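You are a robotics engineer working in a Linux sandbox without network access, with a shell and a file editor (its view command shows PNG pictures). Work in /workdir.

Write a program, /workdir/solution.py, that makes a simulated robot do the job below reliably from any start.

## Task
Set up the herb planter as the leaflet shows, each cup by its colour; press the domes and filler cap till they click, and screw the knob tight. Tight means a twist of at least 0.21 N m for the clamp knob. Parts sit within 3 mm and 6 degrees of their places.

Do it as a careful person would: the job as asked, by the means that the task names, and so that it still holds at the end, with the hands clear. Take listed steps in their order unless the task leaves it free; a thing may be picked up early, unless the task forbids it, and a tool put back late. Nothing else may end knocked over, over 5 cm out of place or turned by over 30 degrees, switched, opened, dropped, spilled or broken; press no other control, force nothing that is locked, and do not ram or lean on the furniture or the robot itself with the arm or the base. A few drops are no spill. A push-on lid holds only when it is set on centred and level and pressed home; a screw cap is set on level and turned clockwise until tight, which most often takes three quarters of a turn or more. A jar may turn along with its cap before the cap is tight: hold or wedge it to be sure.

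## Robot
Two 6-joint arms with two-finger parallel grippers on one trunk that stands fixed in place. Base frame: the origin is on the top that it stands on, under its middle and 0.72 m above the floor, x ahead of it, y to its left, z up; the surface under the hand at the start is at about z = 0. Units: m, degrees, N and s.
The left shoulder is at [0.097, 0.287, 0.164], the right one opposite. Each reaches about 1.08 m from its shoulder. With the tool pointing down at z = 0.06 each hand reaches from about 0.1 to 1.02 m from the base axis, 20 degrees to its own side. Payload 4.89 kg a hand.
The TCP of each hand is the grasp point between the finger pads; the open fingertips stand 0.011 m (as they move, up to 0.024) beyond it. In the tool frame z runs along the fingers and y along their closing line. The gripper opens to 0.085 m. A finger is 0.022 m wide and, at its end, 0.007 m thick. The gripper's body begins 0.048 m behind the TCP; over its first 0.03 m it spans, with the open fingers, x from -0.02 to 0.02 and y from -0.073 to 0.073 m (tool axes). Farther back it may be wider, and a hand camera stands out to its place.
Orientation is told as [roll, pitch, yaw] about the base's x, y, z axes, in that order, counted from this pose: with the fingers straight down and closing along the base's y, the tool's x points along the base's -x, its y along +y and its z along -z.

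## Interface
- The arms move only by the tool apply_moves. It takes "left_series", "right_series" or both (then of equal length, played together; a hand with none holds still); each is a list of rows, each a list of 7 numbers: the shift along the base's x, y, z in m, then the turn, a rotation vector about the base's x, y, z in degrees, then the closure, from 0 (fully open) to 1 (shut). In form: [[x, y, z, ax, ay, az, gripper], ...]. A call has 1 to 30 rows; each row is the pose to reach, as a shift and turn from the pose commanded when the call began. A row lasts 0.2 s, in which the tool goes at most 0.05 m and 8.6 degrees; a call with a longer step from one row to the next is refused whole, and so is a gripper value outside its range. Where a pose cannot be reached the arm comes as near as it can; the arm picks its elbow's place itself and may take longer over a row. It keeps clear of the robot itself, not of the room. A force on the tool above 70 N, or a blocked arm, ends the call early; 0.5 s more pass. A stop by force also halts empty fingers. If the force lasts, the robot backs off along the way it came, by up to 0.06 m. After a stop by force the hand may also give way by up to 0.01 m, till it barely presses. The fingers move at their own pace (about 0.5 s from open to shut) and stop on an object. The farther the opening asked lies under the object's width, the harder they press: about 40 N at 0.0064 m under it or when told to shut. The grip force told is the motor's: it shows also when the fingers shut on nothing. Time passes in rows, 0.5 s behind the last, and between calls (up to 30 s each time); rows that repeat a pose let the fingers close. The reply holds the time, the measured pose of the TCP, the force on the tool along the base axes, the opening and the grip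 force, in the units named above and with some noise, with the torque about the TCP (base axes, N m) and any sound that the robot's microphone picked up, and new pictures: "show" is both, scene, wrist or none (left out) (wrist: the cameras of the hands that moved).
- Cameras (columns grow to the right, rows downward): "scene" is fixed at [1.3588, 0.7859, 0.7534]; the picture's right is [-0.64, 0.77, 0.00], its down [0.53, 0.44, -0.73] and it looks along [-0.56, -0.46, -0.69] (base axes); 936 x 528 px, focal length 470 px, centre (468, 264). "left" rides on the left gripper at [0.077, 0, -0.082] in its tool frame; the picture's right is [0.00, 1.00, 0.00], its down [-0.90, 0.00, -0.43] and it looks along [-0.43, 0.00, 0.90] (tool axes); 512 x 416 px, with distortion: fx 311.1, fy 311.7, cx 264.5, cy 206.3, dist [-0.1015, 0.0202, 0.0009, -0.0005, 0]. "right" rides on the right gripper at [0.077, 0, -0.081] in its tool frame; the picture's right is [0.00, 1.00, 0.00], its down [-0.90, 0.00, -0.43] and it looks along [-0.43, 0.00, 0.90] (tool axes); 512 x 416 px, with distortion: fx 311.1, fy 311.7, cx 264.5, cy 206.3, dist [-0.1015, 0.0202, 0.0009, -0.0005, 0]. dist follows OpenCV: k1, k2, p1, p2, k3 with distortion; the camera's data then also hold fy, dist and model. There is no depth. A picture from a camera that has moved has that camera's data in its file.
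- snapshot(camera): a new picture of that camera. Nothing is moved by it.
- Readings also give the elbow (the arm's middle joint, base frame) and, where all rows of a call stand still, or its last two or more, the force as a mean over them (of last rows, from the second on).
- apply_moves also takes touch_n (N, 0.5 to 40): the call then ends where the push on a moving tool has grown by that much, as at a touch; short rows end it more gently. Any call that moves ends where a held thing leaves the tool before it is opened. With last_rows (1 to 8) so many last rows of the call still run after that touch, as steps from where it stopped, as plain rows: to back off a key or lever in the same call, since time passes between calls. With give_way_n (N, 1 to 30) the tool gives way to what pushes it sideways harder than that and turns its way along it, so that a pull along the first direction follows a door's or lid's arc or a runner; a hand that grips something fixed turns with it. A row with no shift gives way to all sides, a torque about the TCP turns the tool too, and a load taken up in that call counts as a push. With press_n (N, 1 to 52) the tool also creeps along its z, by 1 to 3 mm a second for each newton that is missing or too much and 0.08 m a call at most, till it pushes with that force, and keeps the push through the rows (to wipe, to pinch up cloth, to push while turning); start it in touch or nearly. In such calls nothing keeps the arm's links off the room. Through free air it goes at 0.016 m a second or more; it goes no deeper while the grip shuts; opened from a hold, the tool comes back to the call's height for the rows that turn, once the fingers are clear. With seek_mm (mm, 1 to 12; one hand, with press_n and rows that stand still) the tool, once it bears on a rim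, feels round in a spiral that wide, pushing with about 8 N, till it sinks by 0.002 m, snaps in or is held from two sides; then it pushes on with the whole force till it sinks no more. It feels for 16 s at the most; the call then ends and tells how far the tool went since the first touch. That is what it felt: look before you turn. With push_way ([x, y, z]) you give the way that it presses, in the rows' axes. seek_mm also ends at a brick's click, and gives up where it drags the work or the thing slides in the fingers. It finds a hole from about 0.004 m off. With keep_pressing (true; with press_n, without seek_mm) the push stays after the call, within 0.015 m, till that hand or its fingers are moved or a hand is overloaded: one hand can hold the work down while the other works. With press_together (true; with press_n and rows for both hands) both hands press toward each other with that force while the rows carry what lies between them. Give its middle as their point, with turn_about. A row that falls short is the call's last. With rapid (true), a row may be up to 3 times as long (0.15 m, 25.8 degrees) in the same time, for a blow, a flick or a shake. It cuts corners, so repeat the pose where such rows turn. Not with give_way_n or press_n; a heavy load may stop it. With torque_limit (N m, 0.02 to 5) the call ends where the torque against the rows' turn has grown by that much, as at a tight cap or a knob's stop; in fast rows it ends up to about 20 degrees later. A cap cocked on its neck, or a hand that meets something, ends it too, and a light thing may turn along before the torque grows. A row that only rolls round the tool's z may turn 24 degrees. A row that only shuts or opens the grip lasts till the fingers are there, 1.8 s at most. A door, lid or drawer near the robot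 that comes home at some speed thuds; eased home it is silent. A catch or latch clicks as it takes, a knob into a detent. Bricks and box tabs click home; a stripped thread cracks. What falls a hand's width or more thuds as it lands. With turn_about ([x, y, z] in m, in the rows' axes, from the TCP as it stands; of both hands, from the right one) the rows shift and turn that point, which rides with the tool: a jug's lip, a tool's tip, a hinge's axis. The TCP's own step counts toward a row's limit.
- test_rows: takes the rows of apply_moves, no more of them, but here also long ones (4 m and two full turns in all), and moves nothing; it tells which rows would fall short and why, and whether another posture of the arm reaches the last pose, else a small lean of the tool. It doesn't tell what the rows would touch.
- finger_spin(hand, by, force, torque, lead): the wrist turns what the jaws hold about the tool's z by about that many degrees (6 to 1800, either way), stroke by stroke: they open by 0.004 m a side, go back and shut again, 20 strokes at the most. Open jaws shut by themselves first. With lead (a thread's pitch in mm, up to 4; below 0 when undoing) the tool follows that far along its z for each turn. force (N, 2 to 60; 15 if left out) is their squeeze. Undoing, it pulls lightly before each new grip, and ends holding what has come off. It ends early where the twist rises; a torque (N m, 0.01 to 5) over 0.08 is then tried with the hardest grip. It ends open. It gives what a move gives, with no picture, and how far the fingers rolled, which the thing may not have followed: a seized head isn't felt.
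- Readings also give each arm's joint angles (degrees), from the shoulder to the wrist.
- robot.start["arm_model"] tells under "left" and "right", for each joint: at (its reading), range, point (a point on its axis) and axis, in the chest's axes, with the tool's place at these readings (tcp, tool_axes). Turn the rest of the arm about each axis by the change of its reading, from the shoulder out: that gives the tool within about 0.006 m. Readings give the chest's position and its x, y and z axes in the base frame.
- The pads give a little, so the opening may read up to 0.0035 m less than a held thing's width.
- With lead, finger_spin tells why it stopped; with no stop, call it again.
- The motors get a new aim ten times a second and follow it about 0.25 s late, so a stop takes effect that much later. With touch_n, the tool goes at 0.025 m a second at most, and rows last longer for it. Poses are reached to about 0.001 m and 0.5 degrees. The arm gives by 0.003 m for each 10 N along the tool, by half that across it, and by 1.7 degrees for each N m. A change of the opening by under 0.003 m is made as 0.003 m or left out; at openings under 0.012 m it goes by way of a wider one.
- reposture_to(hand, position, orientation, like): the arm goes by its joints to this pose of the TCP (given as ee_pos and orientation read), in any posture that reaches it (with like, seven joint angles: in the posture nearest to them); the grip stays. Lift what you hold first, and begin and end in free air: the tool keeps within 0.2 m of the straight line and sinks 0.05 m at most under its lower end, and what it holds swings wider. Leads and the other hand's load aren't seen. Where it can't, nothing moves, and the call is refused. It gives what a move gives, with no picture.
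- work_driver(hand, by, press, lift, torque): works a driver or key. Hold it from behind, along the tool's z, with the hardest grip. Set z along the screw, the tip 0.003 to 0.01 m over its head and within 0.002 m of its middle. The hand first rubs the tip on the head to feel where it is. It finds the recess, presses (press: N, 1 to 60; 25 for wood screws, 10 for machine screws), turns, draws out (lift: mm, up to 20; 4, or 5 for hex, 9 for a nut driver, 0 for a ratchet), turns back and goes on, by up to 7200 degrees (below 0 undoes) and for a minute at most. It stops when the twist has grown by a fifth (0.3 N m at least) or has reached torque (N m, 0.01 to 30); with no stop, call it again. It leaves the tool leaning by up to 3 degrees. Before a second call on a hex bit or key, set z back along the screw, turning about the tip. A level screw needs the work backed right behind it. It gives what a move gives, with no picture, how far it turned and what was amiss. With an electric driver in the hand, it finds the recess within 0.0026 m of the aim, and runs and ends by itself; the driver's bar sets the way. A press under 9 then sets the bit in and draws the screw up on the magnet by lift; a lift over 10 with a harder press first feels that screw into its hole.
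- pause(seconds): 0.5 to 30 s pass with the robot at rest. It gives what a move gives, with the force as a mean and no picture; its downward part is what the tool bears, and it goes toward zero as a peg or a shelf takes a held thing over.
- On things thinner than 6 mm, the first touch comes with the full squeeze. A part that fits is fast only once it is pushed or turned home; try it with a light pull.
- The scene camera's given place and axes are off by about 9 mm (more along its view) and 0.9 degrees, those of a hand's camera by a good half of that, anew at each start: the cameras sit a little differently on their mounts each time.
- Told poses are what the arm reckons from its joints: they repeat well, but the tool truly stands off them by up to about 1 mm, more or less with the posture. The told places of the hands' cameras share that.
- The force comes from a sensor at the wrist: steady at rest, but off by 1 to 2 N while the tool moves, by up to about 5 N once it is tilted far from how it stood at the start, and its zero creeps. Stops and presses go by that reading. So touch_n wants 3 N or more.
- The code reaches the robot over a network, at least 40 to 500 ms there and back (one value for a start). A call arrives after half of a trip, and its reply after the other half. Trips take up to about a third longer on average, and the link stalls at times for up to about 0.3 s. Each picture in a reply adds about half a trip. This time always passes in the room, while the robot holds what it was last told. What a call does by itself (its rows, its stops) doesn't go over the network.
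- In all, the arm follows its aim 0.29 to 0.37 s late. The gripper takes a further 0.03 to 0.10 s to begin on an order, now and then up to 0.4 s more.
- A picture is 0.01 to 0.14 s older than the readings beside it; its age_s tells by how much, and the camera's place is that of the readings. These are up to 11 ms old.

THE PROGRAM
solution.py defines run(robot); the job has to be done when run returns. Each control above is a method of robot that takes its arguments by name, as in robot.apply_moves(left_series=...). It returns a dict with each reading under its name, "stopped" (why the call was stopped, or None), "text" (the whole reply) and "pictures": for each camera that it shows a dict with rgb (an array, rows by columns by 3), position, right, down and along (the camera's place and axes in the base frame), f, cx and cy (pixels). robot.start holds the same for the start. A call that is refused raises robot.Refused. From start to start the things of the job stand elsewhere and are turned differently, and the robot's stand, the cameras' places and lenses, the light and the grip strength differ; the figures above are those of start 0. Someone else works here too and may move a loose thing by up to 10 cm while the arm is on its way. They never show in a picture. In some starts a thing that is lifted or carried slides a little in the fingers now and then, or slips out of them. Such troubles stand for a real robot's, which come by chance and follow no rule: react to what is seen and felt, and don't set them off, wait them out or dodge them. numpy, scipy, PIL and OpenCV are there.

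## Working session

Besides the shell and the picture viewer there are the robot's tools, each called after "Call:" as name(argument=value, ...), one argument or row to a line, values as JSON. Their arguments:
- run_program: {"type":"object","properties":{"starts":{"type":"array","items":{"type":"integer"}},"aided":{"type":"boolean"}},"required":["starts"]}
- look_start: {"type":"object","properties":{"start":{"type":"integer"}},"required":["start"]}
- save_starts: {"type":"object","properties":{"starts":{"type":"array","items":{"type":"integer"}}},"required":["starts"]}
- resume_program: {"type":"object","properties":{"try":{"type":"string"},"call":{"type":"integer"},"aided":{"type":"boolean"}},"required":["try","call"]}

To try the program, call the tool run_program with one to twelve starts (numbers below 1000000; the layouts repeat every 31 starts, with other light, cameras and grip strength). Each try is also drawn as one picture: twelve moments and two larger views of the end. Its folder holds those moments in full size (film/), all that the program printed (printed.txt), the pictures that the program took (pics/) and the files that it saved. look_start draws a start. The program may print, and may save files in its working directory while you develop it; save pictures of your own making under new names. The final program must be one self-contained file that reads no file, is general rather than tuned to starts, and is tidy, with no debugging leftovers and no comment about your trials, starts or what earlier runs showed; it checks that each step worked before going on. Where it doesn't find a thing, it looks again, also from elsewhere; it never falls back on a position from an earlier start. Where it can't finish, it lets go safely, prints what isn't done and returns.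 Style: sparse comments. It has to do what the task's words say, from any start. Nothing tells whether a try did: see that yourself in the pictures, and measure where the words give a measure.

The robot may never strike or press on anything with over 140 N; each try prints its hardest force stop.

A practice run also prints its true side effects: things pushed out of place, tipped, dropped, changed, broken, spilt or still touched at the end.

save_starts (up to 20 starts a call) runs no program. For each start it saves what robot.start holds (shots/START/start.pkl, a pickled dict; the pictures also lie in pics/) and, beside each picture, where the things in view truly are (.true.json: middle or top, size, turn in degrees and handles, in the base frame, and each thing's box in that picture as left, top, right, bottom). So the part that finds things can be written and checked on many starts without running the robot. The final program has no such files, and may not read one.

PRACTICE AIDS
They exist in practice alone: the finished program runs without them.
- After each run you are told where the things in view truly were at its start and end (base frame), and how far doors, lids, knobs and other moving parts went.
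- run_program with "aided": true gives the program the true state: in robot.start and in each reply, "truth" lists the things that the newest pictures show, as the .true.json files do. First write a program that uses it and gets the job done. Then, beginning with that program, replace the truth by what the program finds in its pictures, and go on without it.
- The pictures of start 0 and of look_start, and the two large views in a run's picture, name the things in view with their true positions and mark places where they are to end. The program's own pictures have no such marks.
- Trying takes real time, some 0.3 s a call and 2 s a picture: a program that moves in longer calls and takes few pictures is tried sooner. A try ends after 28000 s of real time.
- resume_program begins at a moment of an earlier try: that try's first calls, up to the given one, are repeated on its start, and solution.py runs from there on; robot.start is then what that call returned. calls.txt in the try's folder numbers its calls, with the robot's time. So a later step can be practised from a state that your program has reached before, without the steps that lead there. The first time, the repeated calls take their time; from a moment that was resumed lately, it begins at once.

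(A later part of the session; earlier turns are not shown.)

```bash
cd /workdir && wc -l src/*.py devrun.py && cat devrun.py && cat src/i_job.py
```

```text
   190 src/a_geo.py
   133 src/b_shape.py
   101 src/c_parts.py
    85 src/d_fit.py
   179 src/e_arm.py
    42 src/f_see.py
   444 src/g_find.py
   350 src/h_plan.py
   614 src/i_job.py
    64 devrun.py
  2202 total


import os, pickle, sys, time, traceback
np.set_printoptions(precision=1, suppress=True, linewidth=200)
JOB, LOG = None, open("log.txt", "a")
class Counted:
    def __init__(self, robot, n=0): self._r, self.n, self.t, self.last = robot, n, 0, None
    def __getattr__(self, name):
        f = getattr(self._r, name)
        if name in ("start", "Refused") or not callable(f): return f
        def g(**k):
            r = f(**k); self.n += 1; self.t = r.get("time_s", self.t)
            if name == "snapshot": self.last = r["pictures"][k["camera"]]
            if name == "snapshot" and JOB:
                os.makedirs("looks", exist_ok=True)
                pickle.dump(dict(pic=self.last, ee=JOB.hand.pose.p, R=JOB.hand.pose.R, w=JOB.hand.width, state=state(JOB)), open(f"looks/{self.n:03d}.pkl", "wb"))
            heard = [l for l in r.get("text", "").splitlines() if l.startswith("heard")]
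            if heard: note(*heard)
            return r
        return g
def note(*a):
    print(f"{JOB.robot.n} {JOB.robot.t:.0f}s" if JOB else "", *a, flush=True, file=LOG)
def pr(p): return p and (p.p, p.R)
def state(j):
    return dict(n=j.robot.n, mount=pr(j.mount), grey=j.grey, edges=j.world.edges, leaf=pr(j.leaflet_place), closure=j.hand.closure,
                things=[(t.name, t.pose.p, t.pose.R, t.score, t.home) for t in j.world.things], held=j.held and (j.world.things.index(j.held[0]), pr(j.held[1])))
def restore(j, s):
    j.mount, j.grey, j.world.edges, j.leaflet_place, j.hand.closure = Pose(*s["mount"]), s["grey"], s["edges"], s["leaf"] and Pose(*s["leaf"]), s["closure"]
    j.world.things = []
    for n, p, R, sc, home in s["things"]:
        t = Thing(SEATED_DECK if n == "deck" and home else KINDS[n], Pose(p, turn(turn_of(R))), sc); t.home = home; j.world.things.append(t)
real_run, real_init, real_do, real_survey = run, Job.__init__, Job.do, Job.survey
RESUME = None
ONLY = [0, 1, 16, 17, 18]
INJECT = {"deck": 2, "post": 2.2, "knob": 2.2}
real_lower, real_aimed = Job.lower, Job.aimed
def injected(self, seat):
    rng = np.random.default_rng(self.robot.n); size = INJECT.get(seat.part, 0) if self.tries == 1 else 0
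    off = size * MM * about_z(rng.uniform(0, 360)) @ X; yaw = rng.choice([0, 0.15, -0.3]) * (seat.part == "deck" and size > 0)
    if size: note("inject", off / MM, yaw)
    self.aimed = lambda s: Pose(real_aimed(self, s).p + off, about_z(yaw) @ real_aimed(self, s).R)
    try: real_lower(self, seat)
    finally: del self.aimed
Job.lower = injected
def run(robot):
    global RESUME
    if robot.start.get("time_s", 0) > 1:
        RESUME = pickle.load(open(open("/workdir/resume.txt").read().strip(), "rb"))
        robot.start.setdefault("arm_model", pickle.load(open("/workdir/arm_model.pkl", "rb")))
    def init(self, r):
        global JOB
        real_init(self, r); JOB = self
    def do(self, seat, early=False):
        k = SEATS.index(seat)
        if RESUME and k < RESUME["k"] or ONLY and k not in ONLY: return True
        pickle.dump(dict(state(self), k=k), open(f"state{k}{'e' * early}.pkl", "wb")); note("==== STEP", 15.5 if early else k, seat.part, f"cpu {time.process_time():.0f}")
        return real_do(self, seat, early)
    Job.__init__, Job.do = init, do
    if RESUME: Job.survey = lambda self: restore(self, RESUME)
    try:
        real_run(Counted(robot, RESUME["n"] if RESUME else 0))
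    except Exception:
        traceback.print_exc(file=LOG); print("CRASH")
    note("END", f"cpu {time.process_time():.0f}")


# ---------------------------------------------------------------- the job

STEPS = [[Seat("pump", "tank", at(*PUMP_SEAT), 11, peek=(0, 0, 80))],
         [Seat("deck", "tank", at(0, 0, DECK_SEAT), 10, peek=(0, 0, 116), feel=8)],
         [Seat(colour, "deck", at(*hole, DECK_THICK - 40.3), 40.3, 16, 4) for colour, hole in CUP_HOLES.items()],
         [Seat("pellet", colour, at(0, 0, 6.5), 50, 46, 12) for colour in CUP_HOLES],
         [Seat("dome", colour, at(0, 0, 49.5), 20, 8, clicks=True) for colour in CUP_HOLES],
         [Seat("stick", "deck", at(*STICK_HOLE, DECK_THICK - 49.7), 49.7, 53, 8),
          Seat("cap", "deck", at(*FILLER_HOLE, DECK_THICK - 9.4), 9.4, 8, 1.5, clicks=True)],
         [Seat("post", "tank", at(*SOCKET), 40, drop=25, peek=(0, -38, 55), feel=4)],
         [Seat("lamp", "post", at(0, 0, 170), 30, peek=(0, -45, 20))],
         [Seat("knob", "post", at(0, 0, 188), 12, drop=7.4, peek=(0, 0, 48), feel=5)]]
SEATS = sum(STEPS, [])
# Bearing and radius from the shoulder, the hand's spin and its outward lean.
SURVEY = [(10, 0.58, 0, 0), (28, 0.67, 10, 6), (12, 0.76, 55, 0), (20, 0.82, 165, -30), (8, 0.86, 155, -25),
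          (4, 0.70, 160, 15), (-14, 0.76, 105, 0), (-18, 0.58, 150, 20), (-45, 0.62, 120, 0), (-72, 0.45, 60, -10),
          (-52, 0.38, -20, -15), (-26, 0.50, 0, -15), (-12, 0.58, -70, -10), (-2, 0.78, -10, 0)]
PECKS = np.vstack([0 * X, circle(1.3, 0, n=5)[[0, 2, 4, 1, 3]], circle(2.5, 0, n=7)[[0, 3, 6, 2, 5, 1, 4]]])
LADEN_POST = at(*SOCKET) @ Pose(0.02 * Z, turn(0.72 * X)) @ Pose(-0.02 * Z)
TOUCH, THREAD, TIGHT = 5, 1.5, 0.29


class Mishap(Exception):
    """A step went wrong in a way that another try may mend."""


class NoWay(Mishap):
    """The arm finds no free way to do a step."""


class Slip(Mishap):
    """The held thing has left the fingers."""


class Job:
    def __init__(self, robot):
        self.robot, self.hand = robot, Hand(robot, "left")
        self.world = World(self.hand.arm.base)
        self.planner = Planner(self.world, self.hand.arm)
        self.mount = self.grey = self.leaflet_place = None
        self.held = self.grip = self.part = self.tries = None

    # ------------------------------------------------------------ moving

    @property
    def span(self):
        return self.grip.width if self.held else self.hand.aperture

    def move(self, poses, touch=None, **options):
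        """Plays poses; tells whether a touch ended them, and raises if anything else did."""
        stopped = self.hand.follow(poses, **options, **({"touch_n": touch} if touch else {}))
        if stopped: note("stopped", stopped[:110] if "as much as was asked" not in stopped else "touch")  # dev
        self.check_grip(stopped)
        if stopped and "blocked" in stopped:
            self.planner.blocked.append(self.hand.joints)
        if stopped and not (touch and "as much as was asked" in stopped):
            raise Mishap("the hand was stopped")
        return bool(stopped)

    def check_grip(self, stopped=None):
        if self.held and ("left the tool" in (stopped or "") or not self.hand.holds(self.grip.width)):
            (thing, hold), self.held = self.held, None
            thing.pose, thing.score = self.hand.pose @ hold, 0
            raise Slip(f"the {thing.name} slipped out")

    def line(self, goal, step=0.02, rest=0, touch=None):
        return self.move(between(self.hand.pose, goal, step) + [goal] * rest, touch)

    def settle(self, goal, points=(0, 0, 0), within=0.4 * MM):
        """Corrects the pose till points that ride with the tool are where they should be."""
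        for _ in range(4):
            self.line(goal, rest=1)
            here = self.hand.pose
            if spread(here(points), goal(points)).max() < within and np.linalg.norm(turn_of(here.R @ goal.R.T)) < 0.5:
                break

    def travel(self, goal):
        start = self.hand.pose

        def path(a, b):
            return self.planner.path(a, b, self.span, self.held, self.hand.joints)

        poses = path(start, goal)
        for bearing, radius in ((0, 0.7), (-15, 0.65), (-35, 0.55), (10, 0.7)):
            if poses is None:
                spin = wrap(start.toward(goal, 0.5).yaw - 180 - bearing).clip(-150, 150)
                via = self.planner.aloft(bearing, radius, spin)
                legs = path(start, via), path(via, goal)
                poses = legs[0] + legs[1] if all(legs) else None
                note("via", bearing, poses is not None)  # dev
        if poses is None:
            raise NoWay()
        self.move(poses + [goal])

    # ------------------------------------------------------------ looking

    def picture(self):
        view = View(self.robot.snapshot(camera="left")["pictures"]["left"], self.mount, self.grey)
        view.cover(fingers(self.hand.width).silhouette(view, self.hand.pose), 4)
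        if self.held:
            self.check_hold(view)
            view.cover(self.held[0].shape.silhouette(view, self.held[0].pose), 3)
        return view

    def look(self):
        view = self.picture()
        self.world.hide_leaflet(view)
        return view

    def go_to_see(self, point, distance, views=(), near=None, eyes=()):
        eyes = [view.pose.p for view in views] + list(eyes)
        near = self.hand.joints if near is None else near
        for share in (1, 1.2, 0.85, 1.45):
            pose = self.planner.viewpoint(point, share * distance, self.span, near, eyes, self.held)
            if pose:
                return self.travel(pose)
        raise NoWay()

    def look_round(self, point, distance, count):
        views = []
        for _ in range(count):
            self.go_to_see(point, distance, views)
            views.append(self.look())
        return views

    def survey(self):
        """Clears the right arm away, looks over the whole table, calibrates the camera and finds everything."""
        hand, right, world = self.hand, Hand(self.robot, "right"), self.world
        self.line(Pose([*hand.pose.p[:2], 0.36], hand.pose.R), 0.04)
        raised = right.pose.shifted(0.05 * Z)
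        right.follow(between(right.pose, raised) + between(raised, Pose(right.arm.base + [0.29, 0.02, 0.24], DOWN)))
        shots = []
        for goal in (self.planner.aloft(*place) for place in SURVEY):
            ends = hand.joints, hand.arm.inverse(goal.p, goal.R)[0]
            p, R, _, _ = hand.arm.forward(np.linspace(*ends, int(len(between(hand.pose, goal)) * 1.15) + 2))
            self.move([Pose(*pose) for pose in zip(p[1:], R[1:])] + [goal])
            shots.append((self.robot.snapshot(camera="left")["pictures"]["left"], hand.pose))

        def seen():
            views = [View(picture, self.mount, self.grey) for picture, _ in shots]
            for view, (_, pose) in zip(views, shots):
                view.cover(fingers(FULL_OPENING).silhouette(view, pose), 4 if self.mount else 30)
            return views

        self.mount = calibrate(seen())
        self.grey = table_grey(seen())
        views = seen()
        world.map_table(views)
        world.complete(views, ["tank", "tray"])
        correction = Pose(world.height_error(views) * CAMERA.R[2])
        self.mount = self.mount @ correction
        for view in views:
            view.pose = view.pose @ correction
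        world.things = [world.refine(thing.kind, thing.pose, views, [thing]) for thing in world.things]
        world.complete(views, KINDS)
        note("mount", self.mount.p / MM, [(t.name, round(float(t.score), 2)) for t in world.things if t.score < 0.5], len(world.things))  # dev

    def look_for(self, name, around=None):
        """Searches for a missing thing: first about a place, then over the whole table."""
        world, kind, views = self.world, KINDS[name], []
        if around is not None:
            point = with_height(around[:2], world.ground(around[:2]))
            views = self.look_round(point, 0.4, 3)
            found = name == "post" and world.post_in_holder(views) or world.search(kind, views, point, 0.3)
            note("look_for", name, [(t.middle, t.score) for t in found])  # dev
            if found and found[0].score > 0.42:
                world.things += found
                return
        for goal in (self.planner.aloft(*place) for place in SURVEY):
            if self.planner.room(goal.p, goal.R, self.hand.aperture) > 0.01:
                self.travel(goal)
                views.append(self.look())
        self.check_large(views, with_height(world.centre, 0), 1)
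        for thing in world.loose():
            if not world.track(thing, views) or thing.score < 0.5 and thing.name == name:
                world.things.remove(thing)
        world.complete(views, KINDS)

    def check_large(self, views, point, radius):
        """Follows the planter and the post, should they have been moved."""
        for thing in [self.world.anchor()] + [t for t in self.world.all("post") if not t.home]:
            if thing and thing.shape.distance(thing.pose.local(point)) < radius and self.world.well_seen(thing, views):
                self.world.track(thing, views)

    def check_around(self, point):
        """Finds anew whatever lies about a place."""
        views = self.look_round(point, 0.36, 3)
        self.check_large(views, point, 0.25)
        for thing in self.world.loose():
            if spread(thing.middle, point) < 0.18 and self.world.well_seen(thing, views):
                self.world.track(thing, views)

    # ------------------------------------------------------------ picking up

    def choose(self, seat):
        """The loose part of this kind that is nearest to the arm."""
        loose = [thing for thing in self.world.all(seat.part) if not thing.home]
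        for thing in loose:
            if thing.score == 0:
                self.world.things.remove(thing)
                self.look_for(thing.name, thing.middle)
                return self.choose(seat)
        if not loose:
            self.look_for(seat.part)
            loose = [thing for thing in self.world.all(seat.part) if not thing.home]
        if not loose or not self.world.one(seat.host):
            raise Mishap(f"the {seat.part} or the {seat.host} isn't to be seen")
        return min(loose, key=lambda thing: spread(thing.middle, self.world.base) + thing.failures)

    def sight(self, thing, views):
        """Takes another picture of a thing and fits it anew; returns the pictures that still hold."""
        before, views = thing.middle, views[-2:] + [self.look()]
        if not self.world.track(thing, views):
            thing.score = 0
            raise Mishap(f"the {thing.name} is gone")
        note("sight", thing.name, (thing.middle - before) / MM, f"tilt {thing.pose.tilt:.0f} score {thing.score:.2f}")  # dev
        return views if np.linalg.norm(thing.middle - before) < 0.012 else views[-1:]

    def pick(self, thing, seat):
        hand, planner = self.hand, self.planner
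        grip = planner.grip(thing, seat, hand.joints)
        hover = grip and grip.tool @ Pose(-HOVER * Z)
        hand.aim_at(FULL_OPENING)
        hint = {"near": hand.arm.inverse(hover.p, hover.R)[0], "eyes": [hover(CAMERA.p)]} if grip else {}
        self.go_to_see(thing.middle, 0.3, **hint)
        views = self.sight(thing, [])
        self.check_large(views, thing.middle, 0.2)
< truncated lines 306-393 >
...R
        return Pose(goal.p, R) @ hold.inv

    def height_left(self, seat):
        return (self.hand.pose @ self.held[1]).p[2] - self.planner.goal(seat).p[2]

    def aim(self, seat):
        """Fits the held part and what takes it in one picture; tells whether that is where it was."""
        thing, hold = self.held
        found = self.world.fix_host(seat, [self.picture()])
        if angle_between(self.held[1].axis, hold.axis) > 8 or np.linalg.norm(self.held[1].p - hold.p) > 0.008:
            self.grip.direct = angle_between(self.held[1].axis, -Z) < seat.pitch + 10
            raise Mishap(f"the {thing.name} has slid in the fingers")
        return found

    def insert(self, seat):
        thing, hold = self.held
        tool = self.planner.placing(thing, hold, self.grip.width, seat, self.hand.joints, -0.002)
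        if tool is None:
            return self.set_aside()
        self.travel(tool.shifted(seat.depth * Z + self.planner.goal(seat).R @ seat.peek))
        if not self.aim(seat):
            self.back_off()
            self.world.track(self.world.anchor(), self.look_round(self.world.anchor().middle, 0.42, 2))
            raise Mishap("the planter isn't where it was")
        self.hand.sounds.clear()
        with contextlib.suppress(Slip):
            self.line(self.aimed(seat).shifted((seat.depth + 0.022) * Z))
            self.line(self.aimed(seat).shifted((seat.depth + 0.007) * Z), 0.005, rest=1, touch=TOUCH)
            if thing.name != "post":
                self.aim(seat)
            self.lower(seat)
            if thing.name == "knob":
                self.screw()
                thing.home = True
        self.release()
        if thing.name != "knob":
            self.confirm(thing, seat)

    def lower(self, seat):
        """Lowers the held part into its seat; where it meets the rim, it is lifted and tried a little to the side."""
        hand, tool, height = self.hand, self.aimed(seat), seat.depth + 0.003
        corners = self.held[0].shape.corners
        for offset in PECKS:
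            self.settle(tool.shifted(offset + height * Z), self.held[1](corners[corners[:, 2] < 0.002]))
            top = hand.pose
            depths = np.r_[np.arange(1, 25) * MM, np.arange(0.027, 0.08, 0.003)]
            self.move([top.shifted(-depth * Z) for depth in depths[depths < height + 0.003]], touch=3.5)
            left = self.height_left(seat)
            note("down", seat.part, f"left {left / MM:.1f}", ((hand.pose @ self.held[1]).p - self.planner.goal(seat).p)[:2] / MM, hand.read("force"), hand.read("moment") * 100, hand.read("gripper_force"))  # dev
            if left > seat.drop + 0.003 and seat.feel and not offset.any():
                self.check_grip(hand.follow([hand.pose] * 2, press_n=seat.feel, seek_mm=4))
                left = self.height_left(seat)
                note("seek", f"left {left / MM:.1f}", ((hand.pose @ self.held[1]).p - self.planner.goal(seat).p)[:2] / MM, hand.read("force"), hand.read("moment") * 100, hand.said)  # dev
            if left < seat.drop + 0.003:
                return
            height = left + 0.004
            self.line(hand.pose.shifted(0.004 * Z))
        raise Mishap(f"the {seat.part} doesn't go in")

    def press_home(self, thing, seat):
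        """Presses on top of a part with the shut fingers till it clicks; tells whether they met it."""
        hand, top = self.hand, thing.shape.corners[:, 2].max()
        tool = self.planner.placing(thing, Pose((top + fingertip(0)) * Z, DOWN).inv, 0, seat, hand.joints, -0.002)
        if tool is None:
            raise NoWay()
        hand.open_to(0)
        self.travel(tool.shifted(0.025 * Z))
        self.settle(tool.shifted(0.012 * Z), within=0.8 * MM)
        met = self.line(hand.pose.shifted(-0.017 * Z), 0.002, touch=4)
        note("top", f"left {(hand.pose.p - tool.p) / MM}", hand.read("force"))  # dev
        for force in (30, 42, 52):
            if met and not hand.clicked:
                self.move([hand.pose] * 8, press_n=force)
                note("press", force, f"left {(hand.pose.p - tool.p) / MM}", hand.said, hand.read("force"))  # dev
        self.line(hand.pose.shifted(0.04 * Z), 0.01)
        hand.aim_at(FULL_OPENING)
        return met

    def twist(self, **options):
        """Turns the knob slowly clockwise; tells whether that took the twist of a tight knob."""
        start, centre = self.hand.pose, (self.hand.pose @ self.held[1]).p
        poses = [Pose(centre, about_z(-angle)) @ Pose(-centre) @ start for angle in np.linspace(0.5, 15, 30)]
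        stopped = self.hand.follow(poses, torque_limit=TIGHT, **options)
        note("twist", options, f"{wrap(self.hand.pose.yaw - start.yaw):.1f}", self.hand.read("moment") * 100, self.hand.read("force"), stopped)  # dev
        return "torque grew" in (stopped or "")

    def screw(self):
        """Spins the knob down its thread and twists it tight; one that jams early is taken off again."""
        hand, turned = self.hand, 0
        for _ in range(8):
            reply = hand.call("finger_spin", hand="left", by=540, force=20, torque=TIGHT / 2, lead=THREAD)
            turned += reply["fingers rolled"]
            hand.open_to(0)
            note("spin", turned, f"left {self.height_left(SEATS[-1]) / MM:.1f} q {hand.joints[5]:.0f} w {hand.width / MM:.1f}", hand.read("moment") * 100, hand.read("force"), reply["stopped"])  # dev
            self.check_grip()
            if reply["stopped"] and (self.twist() or abs(hand.read("moment")[2]) > TIGHT / 2 and self.regrip_and_twist()):
                if turned > 1500:
                    return
                break
            if turned > 2900:
                break
        reply = hand.call("finger_spin", hand="left", by=-1800, force=20, lead=-THREAD)
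        note("undo", hand.said)  # dev
        raise Mishap("the knob doesn't run on its thread")

    def regrip_and_twist(self):
        """Twists again while pressing down, which keeps the planter from turning along."""
        self.hand.open_to(self.grip.width + 0.009)
        self.hand.open_to(0)
        return self.twist(press_n=25)

    def shows_seated(self, thing, seat, views):
        """Whether the pictures show a part on its seat; it is then taken to be there."""
        goal, before = self.planner.goal(seat), thing.pose
        thing.pose = Pose(goal.p, max((goal.R @ spin for spin in thing.kind.spins),
                                      key=lambda R: np.trace(R.T @ before.R)))
        pose, score = self.world.refit(thing, views, [1.5, 1.5, 1.5, 2, 2, 2 * bool(thing.kind.period)])
        distance, angle = apart(thing.kind, pose, thing.pose)
        note("confirm", thing.name, (pose(thing.shape.middle) - thing.middle) / MM, f"tilt {pose.tilt:.1f} yaw {wrap(pose.yaw - thing.pose.yaw):.1f} {score:.2f}")  # dev
        seated = score > 0.3 and distance < (0.008 if "post" in (seat.part, seat.host) else 0.003) and angle < 6
        thing.pose = goal if seated else before
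        return seated

    def confirm(self, thing, seat):
        """Checks that a part has stayed on its seat, and presses it home if it has to click."""
        views = [self.picture()]
        if not self.shows_seated(thing, seat, views) and not self.hand.clicked:
            self.hand.aim_at(FULL_OPENING)
            views = self.look_round(thing.middle, 0.26, 2)
            self.world.fix_host(seat, views)
            if not self.shows_seated(thing, seat, views):
                thing.score *= self.world.track(thing, views)
                raise Mishap(f"the {thing.name} isn't on its seat")
        if seat.clicks and not self.hand.clicked:
            thing.score *= self.press_home(thing, seat)
            if not self.hand.clicked:
                raise Mishap(f"the {thing.name} doesn't click")
        thing.home = True
        if thing.name == "deck":
            thing.kind = SEATED_DECK
        if thing.name == "lamp":  # Its weight tips the post to the end of its play.
            self.world.one("post").pose = self.world.one("tank").pose @ LADEN_POST
            thing.pose = self.planner.goal(seat)

    # ------------------------------------------------------------ the leaflet

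    def shift_leaflet(self, leaflet, goal):
        """Pinches the leaflet's top edge and carries it, just off the table, to a pose."""
        hand = self.hand
        self.see_leaflet(leaflet)
        grip = self.planner.leaflet_grip(leaflet, goal)
        if grip is None:
            raise Mishap("the leaflet is out of reach")
        hand.aim_at(0.035)
        self.travel(leaflet.pose @ grip @ Pose(-LIFT * Z))
        if self.line(leaflet.pose @ grip, 0.01, touch=3):
            raise Mishap("the leaflet isn't where it was seen")
        hand.open_to(0)
        note("leaflet grip", hand.width, hand.read("force"), hand.read("moment"))  # dev
        if hand.width > 0.001:
            motion = goal @ leaflet.pose.inv
            start = hand.pose
            end, up = motion @ start, 0.006 * Z
            self.move(between(start, start.shifted(up)) + between(start.shifted(up), end.shifted(up), 0.008))
            note("leaflet carried", hand.width, hand.read("force"), hand.read("moment"))  # dev
            self.line(end, rest=1)
            leaflet.pose = goal
        hand.open_to(0.035)
        self.line(hand.pose @ Pose(-LIFT * Z), 0.012)
        self.see_leaflet(leaflet)

    def see_leaflet(self, leaflet):
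        views = []
        self.hand.aim_at(FULL_OPENING)
        for _ in range(2):
            self.go_to_see(leaflet.pose([0, 0.03, 0.14]), 0.38, views)
            views.append(self.picture())
        before = leaflet.pose  # dev
        found = self.world.track(leaflet, views)
        note("leaflet", found, (leaflet.pose.p - before.p) / MM, leaflet.pose.yaw - before.yaw, leaflet.score)  # dev

    def move_leaflet(self, leaflet, goals):
        """Brings the leaflet to the first goal in reach; where it stands too near the shoulder, that may brush it."""
        planner, self.leaflet_place = self.planner, self.leaflet_place or leaflet.pose
        for margin, goal in itertools.product((0, -0.008, -0.016), goals):
            planner.leaflet_margin = margin
            if planner.leaflet_grip(leaflet, goal):
                note("move_leaflet", margin, leaflet.pose.local(goal.p) / MM)  # dev
                self.shift_leaflet(leaflet, goal)
                planner.leaflet_margin = 0
                return
        planner.leaflet_margin = -0.008

    def restore_leaflet(self):
        leaflet, place = self.world.one("leaflet"), self.leaflet_place
        for _ in range(3 if place else 0):
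            distance, angle = apart(leaflet.kind, leaflet.pose, place)
            note("restore", f"{distance / MM:.0f} {angle:.1f}")  # dev
            if distance < 0.03 and angle < 12:
                return
            ways = [0 * X] + [far * unit(d) for far in (0.012, 0.024) for d in (Y, Y + X, X, Y - X)]
            goals = [place @ Pose(way) for way in ways]
            self.move_leaflet(leaflet, [goal for goal in goals if self.planner.leaflet_fits(leaflet, goal)])

    # ------------------------------------------------------------ the steps

    def make_way(self, seat):
        """Moves the leaflet or a loose part away, where that bars the part that is to come next."""
        seats = {other.part: other for other in SEATS[::-1] + [seat]}
        obstacle = self.planner.obstacle(self.part, seat)
        note("make_way", obstacle and obstacle.name)  # dev
        if obstacle and obstacle.name == "leaflet":
            jobs = [(thing, seats[thing.name]) for thing in self.world.loose()]
            self.move_leaflet(obstacle, self.planner.leaflet_goals(obstacle, jobs))
        elif obstacle:
            self.pick(obstacle, seats[obstacle.name])
            self.set_aside()

    def back_off(self):
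        """Lifts the hand out of whatever it has met."""
        if not self.held and self.hand.read("gripper_force") > 1:
            self.hand.open_to(min(self.hand.width + 0.016, FULL_OPENING))
        here = self.hand.pose
        ways = [0.05 * Z, -0.05 * here.axis] if self.held else [-0.05 * here.axis, 0.05 * Z]
        for way in ways:
            if not np.isnan(self.hand.arm.inverse(here.p + way, here.R)).any():
                return self.lift(way) if self.held else self.line(here.shifted(way), 0.012)

    def attempt(self, action, *arguments):
        """Runs an action; returns the mishap that ended it, if one did."""
        try:
            action(*arguments)
        except (Mishap, self.robot.Refused) as mishap:
            note("MISHAP", action.__name__, type(mishap).__name__, mishap)  # dev
            return mishap
        return None

    def advance(self, seat, early):
        """Takes a part one move on: to its seat or, if it is too early or the hold is poor, to a better place."""
        if not self.held:
            self.part, self.tries = self.choose(seat), 0
            self.pick(self.part, seat)
        self.tries += 1
        if self.held[0] is self.part and self.grip.direct and self.tries <= 3 and not early:
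            self.insert(seat)
        else:
            self.set_aside()

    def do(self, seat, early=False):
        """Brings one part home or, early, within easy reach; tells whether that worked."""
        self.part = None
        for _ in range(4 if early else 9):
            if early and not self.held and self.planner.handy(seat):
                return True
            mishap = self.attempt(self.advance, seat, early)
            if self.part and self.part.home:
                return True
            if mishap:
                if self.part:
                    self.part.failures += 1
                self.attempt(self.back_off)
                if isinstance(mishap, NoWay) and self.part and not self.held:
                    self.attempt(self.make_way, seat)
        self.let_go()
        return False

    def let_go(self):
        for _ in range(3):
            if self.held:
                self.attempt(self.set_aside)
        if self.held:
            self.attempt(self.line, self.hand.pose.shifted(-self.hand.pose.p[2] * Z), 0.005, 0, TOUCH)
            self.attempt(self.release)

    def finish(self):
        """Puts the leaflet back and lifts the hand clear."""
        for _ in range(3):
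            if not self.attempt(self.restore_leaflet):
                break
            self.attempt(self.back_off)
        self.attempt(self.travel, self.planner.aloft(-15, 0.5))


def run(robot):
    job, left = Job(robot), list(SEATS)
    job.survey()
    for step in STEPS:
        if step[0].part == "post":
            for seat in SEATS[:-3:-1]:
                job.do(seat, early=True)
        for seat in 2 * step:
            if seat in left and job.do(seat):
                left.remove(seat)
        if set(step) & set(left):
            break
    job.finish()
    print("Not done: " + ", ".join(seat.part for seat in left) if left else "Done.")
```

```bash
cd /workdir && cat src/h_plan.py
```

```text
# ---------------------------------------------------------------- planning

HOVER, LIFT, FAR = 0.08, 0.045, 0.05
PILLARS = Shape([lathe((70, 0), (70, 900), x=0, y=0)], step=900)


class Seat:
    """Where a part belongs, in the frame of the thing that takes it (lengths in mm).

    depth: how far it goes in; pitch: the most that the tool may lean on it; drop: how early it may be let go;
    clicks: it has to be pressed home; peek: from where over the rim it is aimed; feel: the push to seek it with."""

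    def __init__(self, part, host, place, depth, pitch=0, drop=0, clicks=False, peek=(0, 0, 25), feel=0):
        self.part, self.host, self.place, self.pitch, self.clicks, self.feel = part, host, place, pitch, clicks, feel
        self.depth, self.drop, self.peek = depth * MM, drop * MM, np.array(peek) * MM


class Grip:
    """A tool pose on a thing, its width there and the opening to come with; direct: it can go to its seat so held."""

    def __init__(self, tool, point, width, opening, seat, direct, cost):
        self.tool, self.point, self.width, self.opening = tool, point, width, opening
        self.seat, self.direct, self.cost = seat, direct, cost


def holds(kind):
    """Ways to hold a thing, in its own frame: places, axes, grip points, widths and how poor each is."""
    rows = []
    for number, (point, width, bite, line) in enumerate(kind.grips):
        lines = circle(1000, 0, n=48) if line is None else np.array([line, -line])
        pitches = np.arange(-180, 180, 7.5)
        y = np.repeat(lines, len(pitches), 0)
        z = turn(y * np.tile(pitches, len(lines))[:, None]) @ (X if y[0, 2] else -Z)
        x, ones = np.cross(y, z), np.ones(len(y))
        for slide, depth, cost in ((0, bite, 0), (0, 3.5, 5), (5, 4, 8), (-5, 4, 8), (7, 2.5, 25), (-7, 2.5, 25)):
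            p = (point + slide * x + depth * z) * MM - fingertip(width * MM) * z
            rows.append((p, np.stack([x, y, z], -1), np.outer(ones, point) * MM, ones * width * MM,
                         ones * (cost + 40 * (number > 0 and not kind.period))))
    return [np.concatenate(column) for column in zip(*rows)]


def stack(poses):
    return np.array([pose.p for pose in poses]), np.array([pose.R for pose in poses])


def degrees_of(cosine):
    return np.degrees(np.arccos(np.clip(cosine, -1, 1)))


class Planner:
    def __init__(self, world, arm):
        self.world, self.arm = world, arm
        self.blocked, self.leaflet_margin = [], 0
        self.own_base = Shape([lathe((85, 0), (85, 240), x=arm.base[0] / MM, y=arm.base[1] / MM)], step=900)

    def gaps(self, centres, radii, skip=(), extra=()):
        """For each row of balls, the least gap to the table and the things, up to FAR."""
        radii = np.broadcast_to(radii, centres.shape[:-1])
        gap = np.minimum(centres[..., 2] - radii, FAR)
        bodies = [(t.kind.body, t.pose) for t in self.world.things if t not in skip]
        for body, pose in bodies + [(shape, Pose()) for shape in extra]:
            local = pose.local(centres)
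            outside = np.maximum(np.abs(local - body.middle) - np.ptp(body.corners, axis=0) / 2, 0)
            bound = np.sqrt(np.sum(outside ** 2, -1)) - radii
            near = bound < gap
            if near.any():
                gap[near] = np.minimum(gap[near], np.maximum(bound[near], body.distance(local[near]) - radii[near]))
        return gap.min(-1)

    def room(self, p, R, width, skip=(), held=None):
        """The gap that arm, gripper and load keep in each of these tool poses; -1 where it is out of reach."""
        p, R = np.reshape(p, (-1, 3)), np.reshape(R, (-1, 3, 3))
        joints = self.arm.inverse(p, R)
        room, good = np.full(len(p), -1.0), np.flatnonzero(~np.isnan(joints[:, 0]))
        balls, leaflets = gripper_balls(width), self.world.all("leaflet")
        others = [thing for thing in self.world.things if thing not in leaflets]
        if held:
            thing, hold = held
            skip = [*skip, thing]
            balls = np.vstack([balls, np.c_[hold(thing.shape.outline), np.zeros(len(thing.shape.outline))]])
        for rows in np.array_split(good, len(good) // 250 + 1) if len(good) else ():
            centres = np.einsum("nij,mj->nmi", R[rows], balls[:, :3]) + p[rows, None]
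            _, _, links, radii = self.arm.forward(joints[rows])
            room[rows] = np.min([self.gaps(centres, balls[:, 3], skip, (PILLARS, self.own_base)),
                                 self.gaps(links, radii + 0.004, leaflets + ([held[0]] if held else [])),
                                 self.gaps(links, radii + self.leaflet_margin, others)], 0)
        for blocked in self.blocked:
            room[good] = np.minimum(room[good], (np.abs(joints[good] - blocked)[:, :5].max(1) - 2) / 300)
        return room

    def room_along(self, p, R, ways, width, skip=()):
        """The least gap over shifted copies of tool poses."""
        return np.min([self.room(p + way, R, width, skip) for way in ways], 0)

    def aloft(self, bearing, radius, spin=0, lean=0):
        """A tool pose high over the table."""
        place = self.arm.base * [1, 1, 0] + about_z(bearing) @ [radius, 0, 0.34 if radius < 0.7 else 0.31]
        return Pose(place, about_z(bearing + spin) @ turn([0, -lean, 0]) @ DOWN)

    def goal(self, seat):
        """The pose of a part on its seat, also while what takes it isn't in place yet."""
        host = self.world.one(seat.host)
        if seat.host == "tank" or host and host.home:
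            return host.pose @ seat.place
        return self.goal(next(other for other in SEATS if other.part == seat.host)) @ seat.place

    def placing(self, thing, hold, width, seat, near, margin=0.001):
        """The best tool pose that puts a held thing on its seat, if there is one."""
        goal = self.goal(seat)
        p, R = stack([goal @ Pose(R=spin) @ hold.inv for spin in thing.kind.spins])
        ways = [Z * (seat.drop + rise) for rise in (0.003, seat.depth, seat.depth + HOVER)]
        room = self.room_along(p, R, ways, width + 0.01, [thing])
        twist = self.arm.inverse(p, R)[:, 5]
        cost = np.abs(twist - near[5]) / 20 + np.abs(twist) / 40 - np.minimum(room, 0.012) / MM
        best = np.argmin(np.where(room > margin, cost, np.inf))
        return Pose(p[best], R[best]) if room[best] > margin else None

    def can_do(self, thing, seat):
        """Whether the thing can be picked up, and its seat be reached with the plainest hold."""
        point, width, bite, line = thing.kind.grips[0]
        hold = Pose(np.array(point) * MM + (fingertip(width * MM) - bite * MM) * Z, about_z(90) @ DOWN).inv
        near = np.zeros(6)
        return self.placing(thing, hold, width * MM, seat, near) is not None and self.grip(thing, seat, near) is not None

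    def grip(self, thing, seat, near):
        """The best way to pick a thing up for its seat, from a hand that stands at the joint angles `near`."""
        pose = thing.kind.plain(thing.pose)
        p, R, points, widths, cost = holds(thing.kind)
        pitch = degrees_of(-R[:, 2, 2])
        p, R = pose(p), pose.R @ R
        tilt, roll = degrees_of(-R[:, 2, 2]), np.abs(90 - degrees_of(R[:, 2, 1]))
        joints = self.arm.inverse(p, R)
        stages = (pitch > seat.pitch + 1) * (1 + (pitch > 61 * thing.kind.stands) + (pitch > 136))
        cost = (cost + 100 * stages + 0.3 * tilt + np.maximum(tilt - 45, 0) + 0.8 * roll + 0.5 * pitch
                + np.abs(joints[:, 5] - near[5]) / 15 + np.maximum(np.abs(joints[:, 5]) - 150, 0) / 3
                + np.maximum(30 - joints[:, 2], 0))
        for missed in thing.missed:
            cost += 15 * ((np.abs(R[:, :, 1] @ missed[:, 1]) > 0.9) & (R[:, :, 2] @ missed[:, 2] > 0.95))
        order = np.flatnonzero((tilt < 76) & ~np.isnan(cost))
        order = order[np.argsort(cost[order])]
        best = (np.inf, None)
        for batch in np.array_split(order, len(order) // 80 + 1):
            if not len(batch) or cost[batch[0]] > best[0]:
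                break
            options = []
            for width, spare in [(width, spare) for width in np.unique(widths[batch]) for spare in (0.016, 0.008)]:
                rows, room = self.approachable(thing, p, R, batch[widths[batch] == width], width, width + spare)
                costs = cost[rows] + 8 * (spare < 0.01) + 2 * np.maximum(0.008 - room, 0) / MM
                options += zip(costs, rows, [width + spare] * len(rows))
            for total, k, opening in sorted(options):
                if total >= best[0]:
                    break
                tool = Pose(p[k], R[k])
                direct = not stages[k] and self.placing(thing, tool.inv @ pose, widths[k], seat, joints[k]) is not None
                total += 100 * (not stages[k] and not direct)
                if total < best[0]:
                    best = total, Grip(tool, pose(points[k]), widths[k], opening, seat, direct, total)
        return best[1]

    def approachable(self, thing, p, R, rows, width, opening):
        """Those rows of tool poses that the open hand can come to and the shut hand can lift from."""
        room = np.full(len(rows), FAR)
        for back, rise, size in ((0, 0, width), (0, 0, opening), (0.025, 0, opening), (0.05, 0, opening),
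                                 (HOVER, 0, opening), (0, LIFT, width)):
            room = np.minimum(room, self.room(p[rows] - back * R[rows, :, 2] + rise * Z, R[rows], size, [thing]))
            rows, room = rows[room > 0.001], room[room > 0.001]
        balls = gripper_balls(opening)
        centres = thing.pose.local(np.einsum("nij,mj->nmi", R[rows], balls[:, :3]) + p[rows, None])
        keep = (thing.shape.distance(centres) - balls[:, 3]).min(1, initial=1) > 0.001
        return rows[keep], room[keep]

    @contextlib.contextmanager
    def foreseeing(self, seat):
        """Lets the post and the lamp stand where they will by the time of a seat's step."""
        world, things = self.world, self.world.things
        world.things = things + [Thing(KINDS[s.part], self.goal(s)) for s in SEATS[-3:SEATS.index(seat)]
                                 if not any(thing.home for thing in world.all(s.part))]
        yield
        world.things = things

    def handy(self, seat):
        """Whether a part will be easy to take when its step has come."""
        thing = self.world.one(seat.part)
        if not (thing and thing.score):
            return False
        with self.foreseeing(seat):
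            grip = self.grip(thing, seat, np.zeros(6))
        return bool(grip and grip.direct and (seat.part == "lamp" or spread(thing.middle, self.arm.base) < 0.82))

    def resting_places(self, thing, hold, width, here, near):
        """Tool poses that set a held thing down on free ground, as upright as the grip allows."""
        world, kind = self.world, thing.kind
        xy = grid(world.centre, 0.5, 0.025).reshape(-1, 2)
        reach, size = spread(xy, self.arm.base[:2]), 0.03 + kind.shape.size / 2
        xy = xy[(world.inset(xy) > size + 0.02) & (reach > 0.42) & (reach < 0.8)]
        ground = world.ground(xy, 0.02, [thing])
        rim = world.ground(xy[:, None] + circle(size / MM, 0, n=8)[:, :2], 0.02, [thing])
        balls = with_height(xy, ground)[:, None] + np.outer([size + 0.001, size + 0.06], Z)
        gaps = self.gaps(balls, np.array([size, size + 0.03]), [thing])
        cost = spread(xy, here.p[:2]) + 2 * np.abs(spread(xy, self.arm.base[:2]) - 0.68)
        cost += 20 * ground
        cost[(gaps < 0) | (rim != ground[:, None]).any(1)] = np.inf
        upright = kind.stands and angle_between(hold.axis, -Z) < 62
        rests = kind.rests[:1] if upright else [rest for rest in kind.rests if abs(rest[2, 2]) < 0.5]
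        turns = np.array([about_z(yaw) @ rest @ spin for rest in rests or kind.rests for spin in kind.spins
                          for yaw in (range(0, 360, 30) if kind.period or abs(rest[2, 2]) < 0.5 else [0])])
        tools = turns @ hold.R.T
        tilt = degrees_of(-tools[:, 2, 2])
        turns, tilt = turns[tilt < tilt.min() + 8], tilt[tilt < tilt.min() + 8]
        while np.isfinite(cost.min()):
            k = cost.argmin()
            cost[spread(xy, xy[k]) < 0.04] = np.inf
            p, R = stack([kind.lying(turned, *xy[k], ground[k]) @ hold.inv for turned in turns])
            room = self.room_along(p, R, [0.003 * Z, HOVER * Z, -HOVER * R[:, :, 2]], width + 0.012, [thing])
            outward = turns[:, :2, 2] @ unit(xy[k] - self.arm.base[:2])
            swing = np.abs(self.arm.inverse(p, R)[:, 5] - near[5])
            poor = np.where(room > 0, tilt + 20 * outward + swing / 15 - np.minimum(room, 0.01) / MM, np.inf)
            if np.isfinite(poor.min()):
                yield Pose(p[poor.argmin()], R[poor.argmin()])

    def resting_place(self, thing, hold, width, here, near, seat):
        """Of the nearest resting places, one where the thing can be taken best for its seat."""
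        kept, options = thing.pose, []
        for tool in itertools.islice(self.resting_places(thing, hold, width, here, near), 12):
            thing.pose = tool @ hold
            with self.foreseeing(seat):
                grip = self.grip(thing, seat, self.arm.inverse(tool.p, tool.R)[0])
            options.append((grip.cost + 3 * len(options) if grip else np.inf, len(options), tool))
            if min(options)[0] < 3 * len(options) + (20 if thing.pose.tilt < 30 else 80 + 70 * thing.kind.stands):
                break
        thing.pose = kept
        note("resting", [round(float(o[0])) if o[0] < 1e9 else None for o in options])  # dev
        return min(options)[2] if options else None

    def viewpoint(self, point, distance, width, near, eyes=(), held=None):
        """A tool pose near the joint angles `near` from which the camera sees a point from a new side."""
        bearing = heading(point - self.arm.base)
        R = np.array([about_z(bearing) @ turn([0, -lean, 0]) @ about_z(spin) @ DOWN
                      for lean in (0, 15, 30, 45, -15) for spin in range(0, 360, 20)])
        eye = point - distance * R @ CAMERA.axis
        p = eye - R @ CAMERA.p
        room = self.room(p, R, width, held=held)
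        cost = np.abs(self.arm.inverse(p, R) - near).max(1) + degrees_of((eye - point)[:, 2] / distance)
        cost += 2 * np.maximum(0.04 - room, 0) / MM
        cost += 300 * (self.gaps(np.linspace(point + 0.16 * (eye - point), eye, 25, axis=1), 0.0) < 0.004)
        for other in eyes:
            cost += 8 * np.maximum(25 - degrees_of((eye - point) @ unit(other - point) / distance), 0)
        best = np.argmin(np.where(room > 0.012, cost, np.inf))
        return Pose(p[best], R[best]) if room[best] > 0.012 else None

    def leaflet_grip(self, leaflet, goal):
        """The most central pinch of the leaflet's top edge, in its frame, that can carry it to a goal."""
        down, start = -unit(LEAFLET_TOP), leaflet.pose
        across, grips, costs = np.cross(down, X), [], []
        for shift, lean, spin in itertools.product(range(-160, 161, 40), range(-60, 61, 15), (0, 180)):
            R = turn(lean * across) @ np.c_[X, across, down] @ about_z(spin)
            grips.append(Pose(LEAFLET_TOP + shift * MM * X + 0.012 * (down - R[:, 2]), R))
            costs.append(abs(shift) + abs(lean))
        room, twists = FAR, []
        for pose in (goal, start):
            leaflet.pose = pose
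            p, R = stack([pose @ grip for grip in grips])
            room = np.minimum(room, self.room_along(p, R, [0 * Z, -LIFT * R[:, :, 2]], 0.035))
            twists.append(self.arm.inverse(p, R)[:, 5])
        costs += 20 * np.maximum(0.006 - room, 0) / MM
        costs[(room < -0.002) | (np.ptp(twists, axis=0) > 90)] = np.inf
        return grips[costs.argmin()] if np.isfinite(costs.min()) else None

    def leaflet_fits(self, leaflet, pose):
        """Whether the leaflet would stand on the table there, touching nothing."""
        points = pose(LEAFLET.points)
        others = [t for t in self.world.things if t is not leaflet]
        gaps = [t.shape.distance(t.pose.local(points)).min() for t in others]
        gaps += [LEAFLET.distance(pose.local(t.pose(t.shape.outline))).min() for t in others]
        gaps += [shape.distance(points).min() - 0.02 for shape in (PILLARS, self.own_base)]
        return min(gaps) > 0.002 and self.world.inset(pose([0, 0.09, 0])) > 0

    def leaflet_goals(self, leaflet, jobs):
        """Places for the leaflet that free some of these parts: first those that free the most, then the nearest."""
        start, barred, goals = leaflet.pose, [job for job in jobs if not self.can_do(*job)], []
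        with self.world.without(leaflet):
            barred = [job for job in barred if self.can_do(*job)]
        for way in [far * unit(d) for far in (0.02, 0.05, 0.08, 0.11, 0.14, 0.18) for d in (Y, Y + X, Y - X, X)]:
            leaflet.pose, goal = start @ Pose(way), start @ Pose(way + 0.02 * unit(way))
            if self.leaflet_fits(leaflet, goal):
                goals.append((-sum(self.can_do(*job) for job in barred), len(goals), goal))
        leaflet.pose = start
        note("leaflet_goals", [t.name for t, _ in barred], [(g[0], start.local(g[2].p) / MM) for g in sorted(goals)[:3]])  # dev
        return [goal for freed, _, goal in sorted(goals) if freed]

    def obstacle(self, thing, seat):
        """The leaflet or the loose part that keeps a thing from being brought home, if one does."""
        if self.can_do(thing, seat):
            return None
        ends = [thing.middle, self.goal(seat).p]
        near = [t for t in self.world.loose() if t is not thing and spread(ends, t.middle).min() < 0.2]
        for suspect in near + self.world.all("leaflet"):
            with self.world.without(suspect):
                if self.can_do(thing, seat):
                    return suspect
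        return None

    def path(self, start, goal, width, held, joints):
        """Poses from start to goal: the joints' own way, each pose raised as far as the things need."""
        ends = self.arm.inverse(*stack([start, goal]))
        if np.isnan(ends[0, 0]):
            ends[0] = joints
        if np.isnan(ends).any():
            return None
        p, R, _, _ = self.arm.forward(np.linspace(*ends, 60))
        turns = Rotation.from_matrix(R[1:] @ R[:-1].swapaxes(1, 2)).magnitude()
        way = np.r_[0, np.cumsum(np.maximum(spread(p[1:], p[:-1]) / 0.025, turns / 0.13) + 1e-6)]
        shares = np.interp(np.linspace(0, way[-1], int(way[-1]) + 2), way, np.linspace(0, 1, 60))
        p, R, _, _ = self.arm.forward(ends[0] + np.outer(shares, ends[1] - ends[0]))
        levels = np.unique(np.r_[np.arange(0.06, 0.47, 0.02), start.p[2], goal.p[2]])
        places = with_height(np.repeat(p[:, None, :2], len(levels), 1), levels)
        room = self.room(places, np.repeat(R, len(levels), 0), width, held=held).reshape(len(p), -1)
        toll = 1 + (10 * levels if held else 0) + (np.maximum(FAR * (0.6 if held else 1) - room, 0) / 0.005) ** 2
        first, last = np.searchsorted(levels, [start.p[2], goal.p[2]])
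        toll[room < 0.002] *= 3
        toll[room < np.clip(min(room[0, first], room[-1, last]) - 0.001, -0.008, 0.002)] = np.inf
        for column, level in ((0, first), (-1, last)):
            if room[column, level] > -1:
                tight = np.isinf(toll[column]) & (room[column] > -1) & (np.abs(levels - levels[level] - 0.02) < 0.021)
                toll[column, tight] = 600
        cells = cheapest(toll, levels, (0, first), (len(p) - 1, last))
        return cells and [Pose(places[cell], R[cell[0]]) for cell in cells[1:-1]] + [goal]


def cheapest(toll, levels, start, goal):
    """The cheapest way through a table of columns and levels."""
    queue, came = [(0.0, start, None)], {}
    while queue:
        total, cell, before = heapq.heappop(queue)
        if cell in came:
            continue
        came[cell] = before
        if cell == goal:
            cells = [cell]
            while came[cells[-1]]:
                cells.append(came[cells[-1]])
            return cells[::-1]
        for across, up in ((1, 0), (1, 1), (1, -1), (0, 1), (0, -1)):
            column, level = cell[0] + across, cell[1] + up
            if column < len(toll) and 0 <= level < len(levels) and np.isfinite(toll[column, level]):
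                length = np.hypot(across, (levels[level] - levels[cell[1]]) / 0.02)
                heapq.heappush(queue, (total + length * toll[column, level], (column, level), cell))
    return None
```

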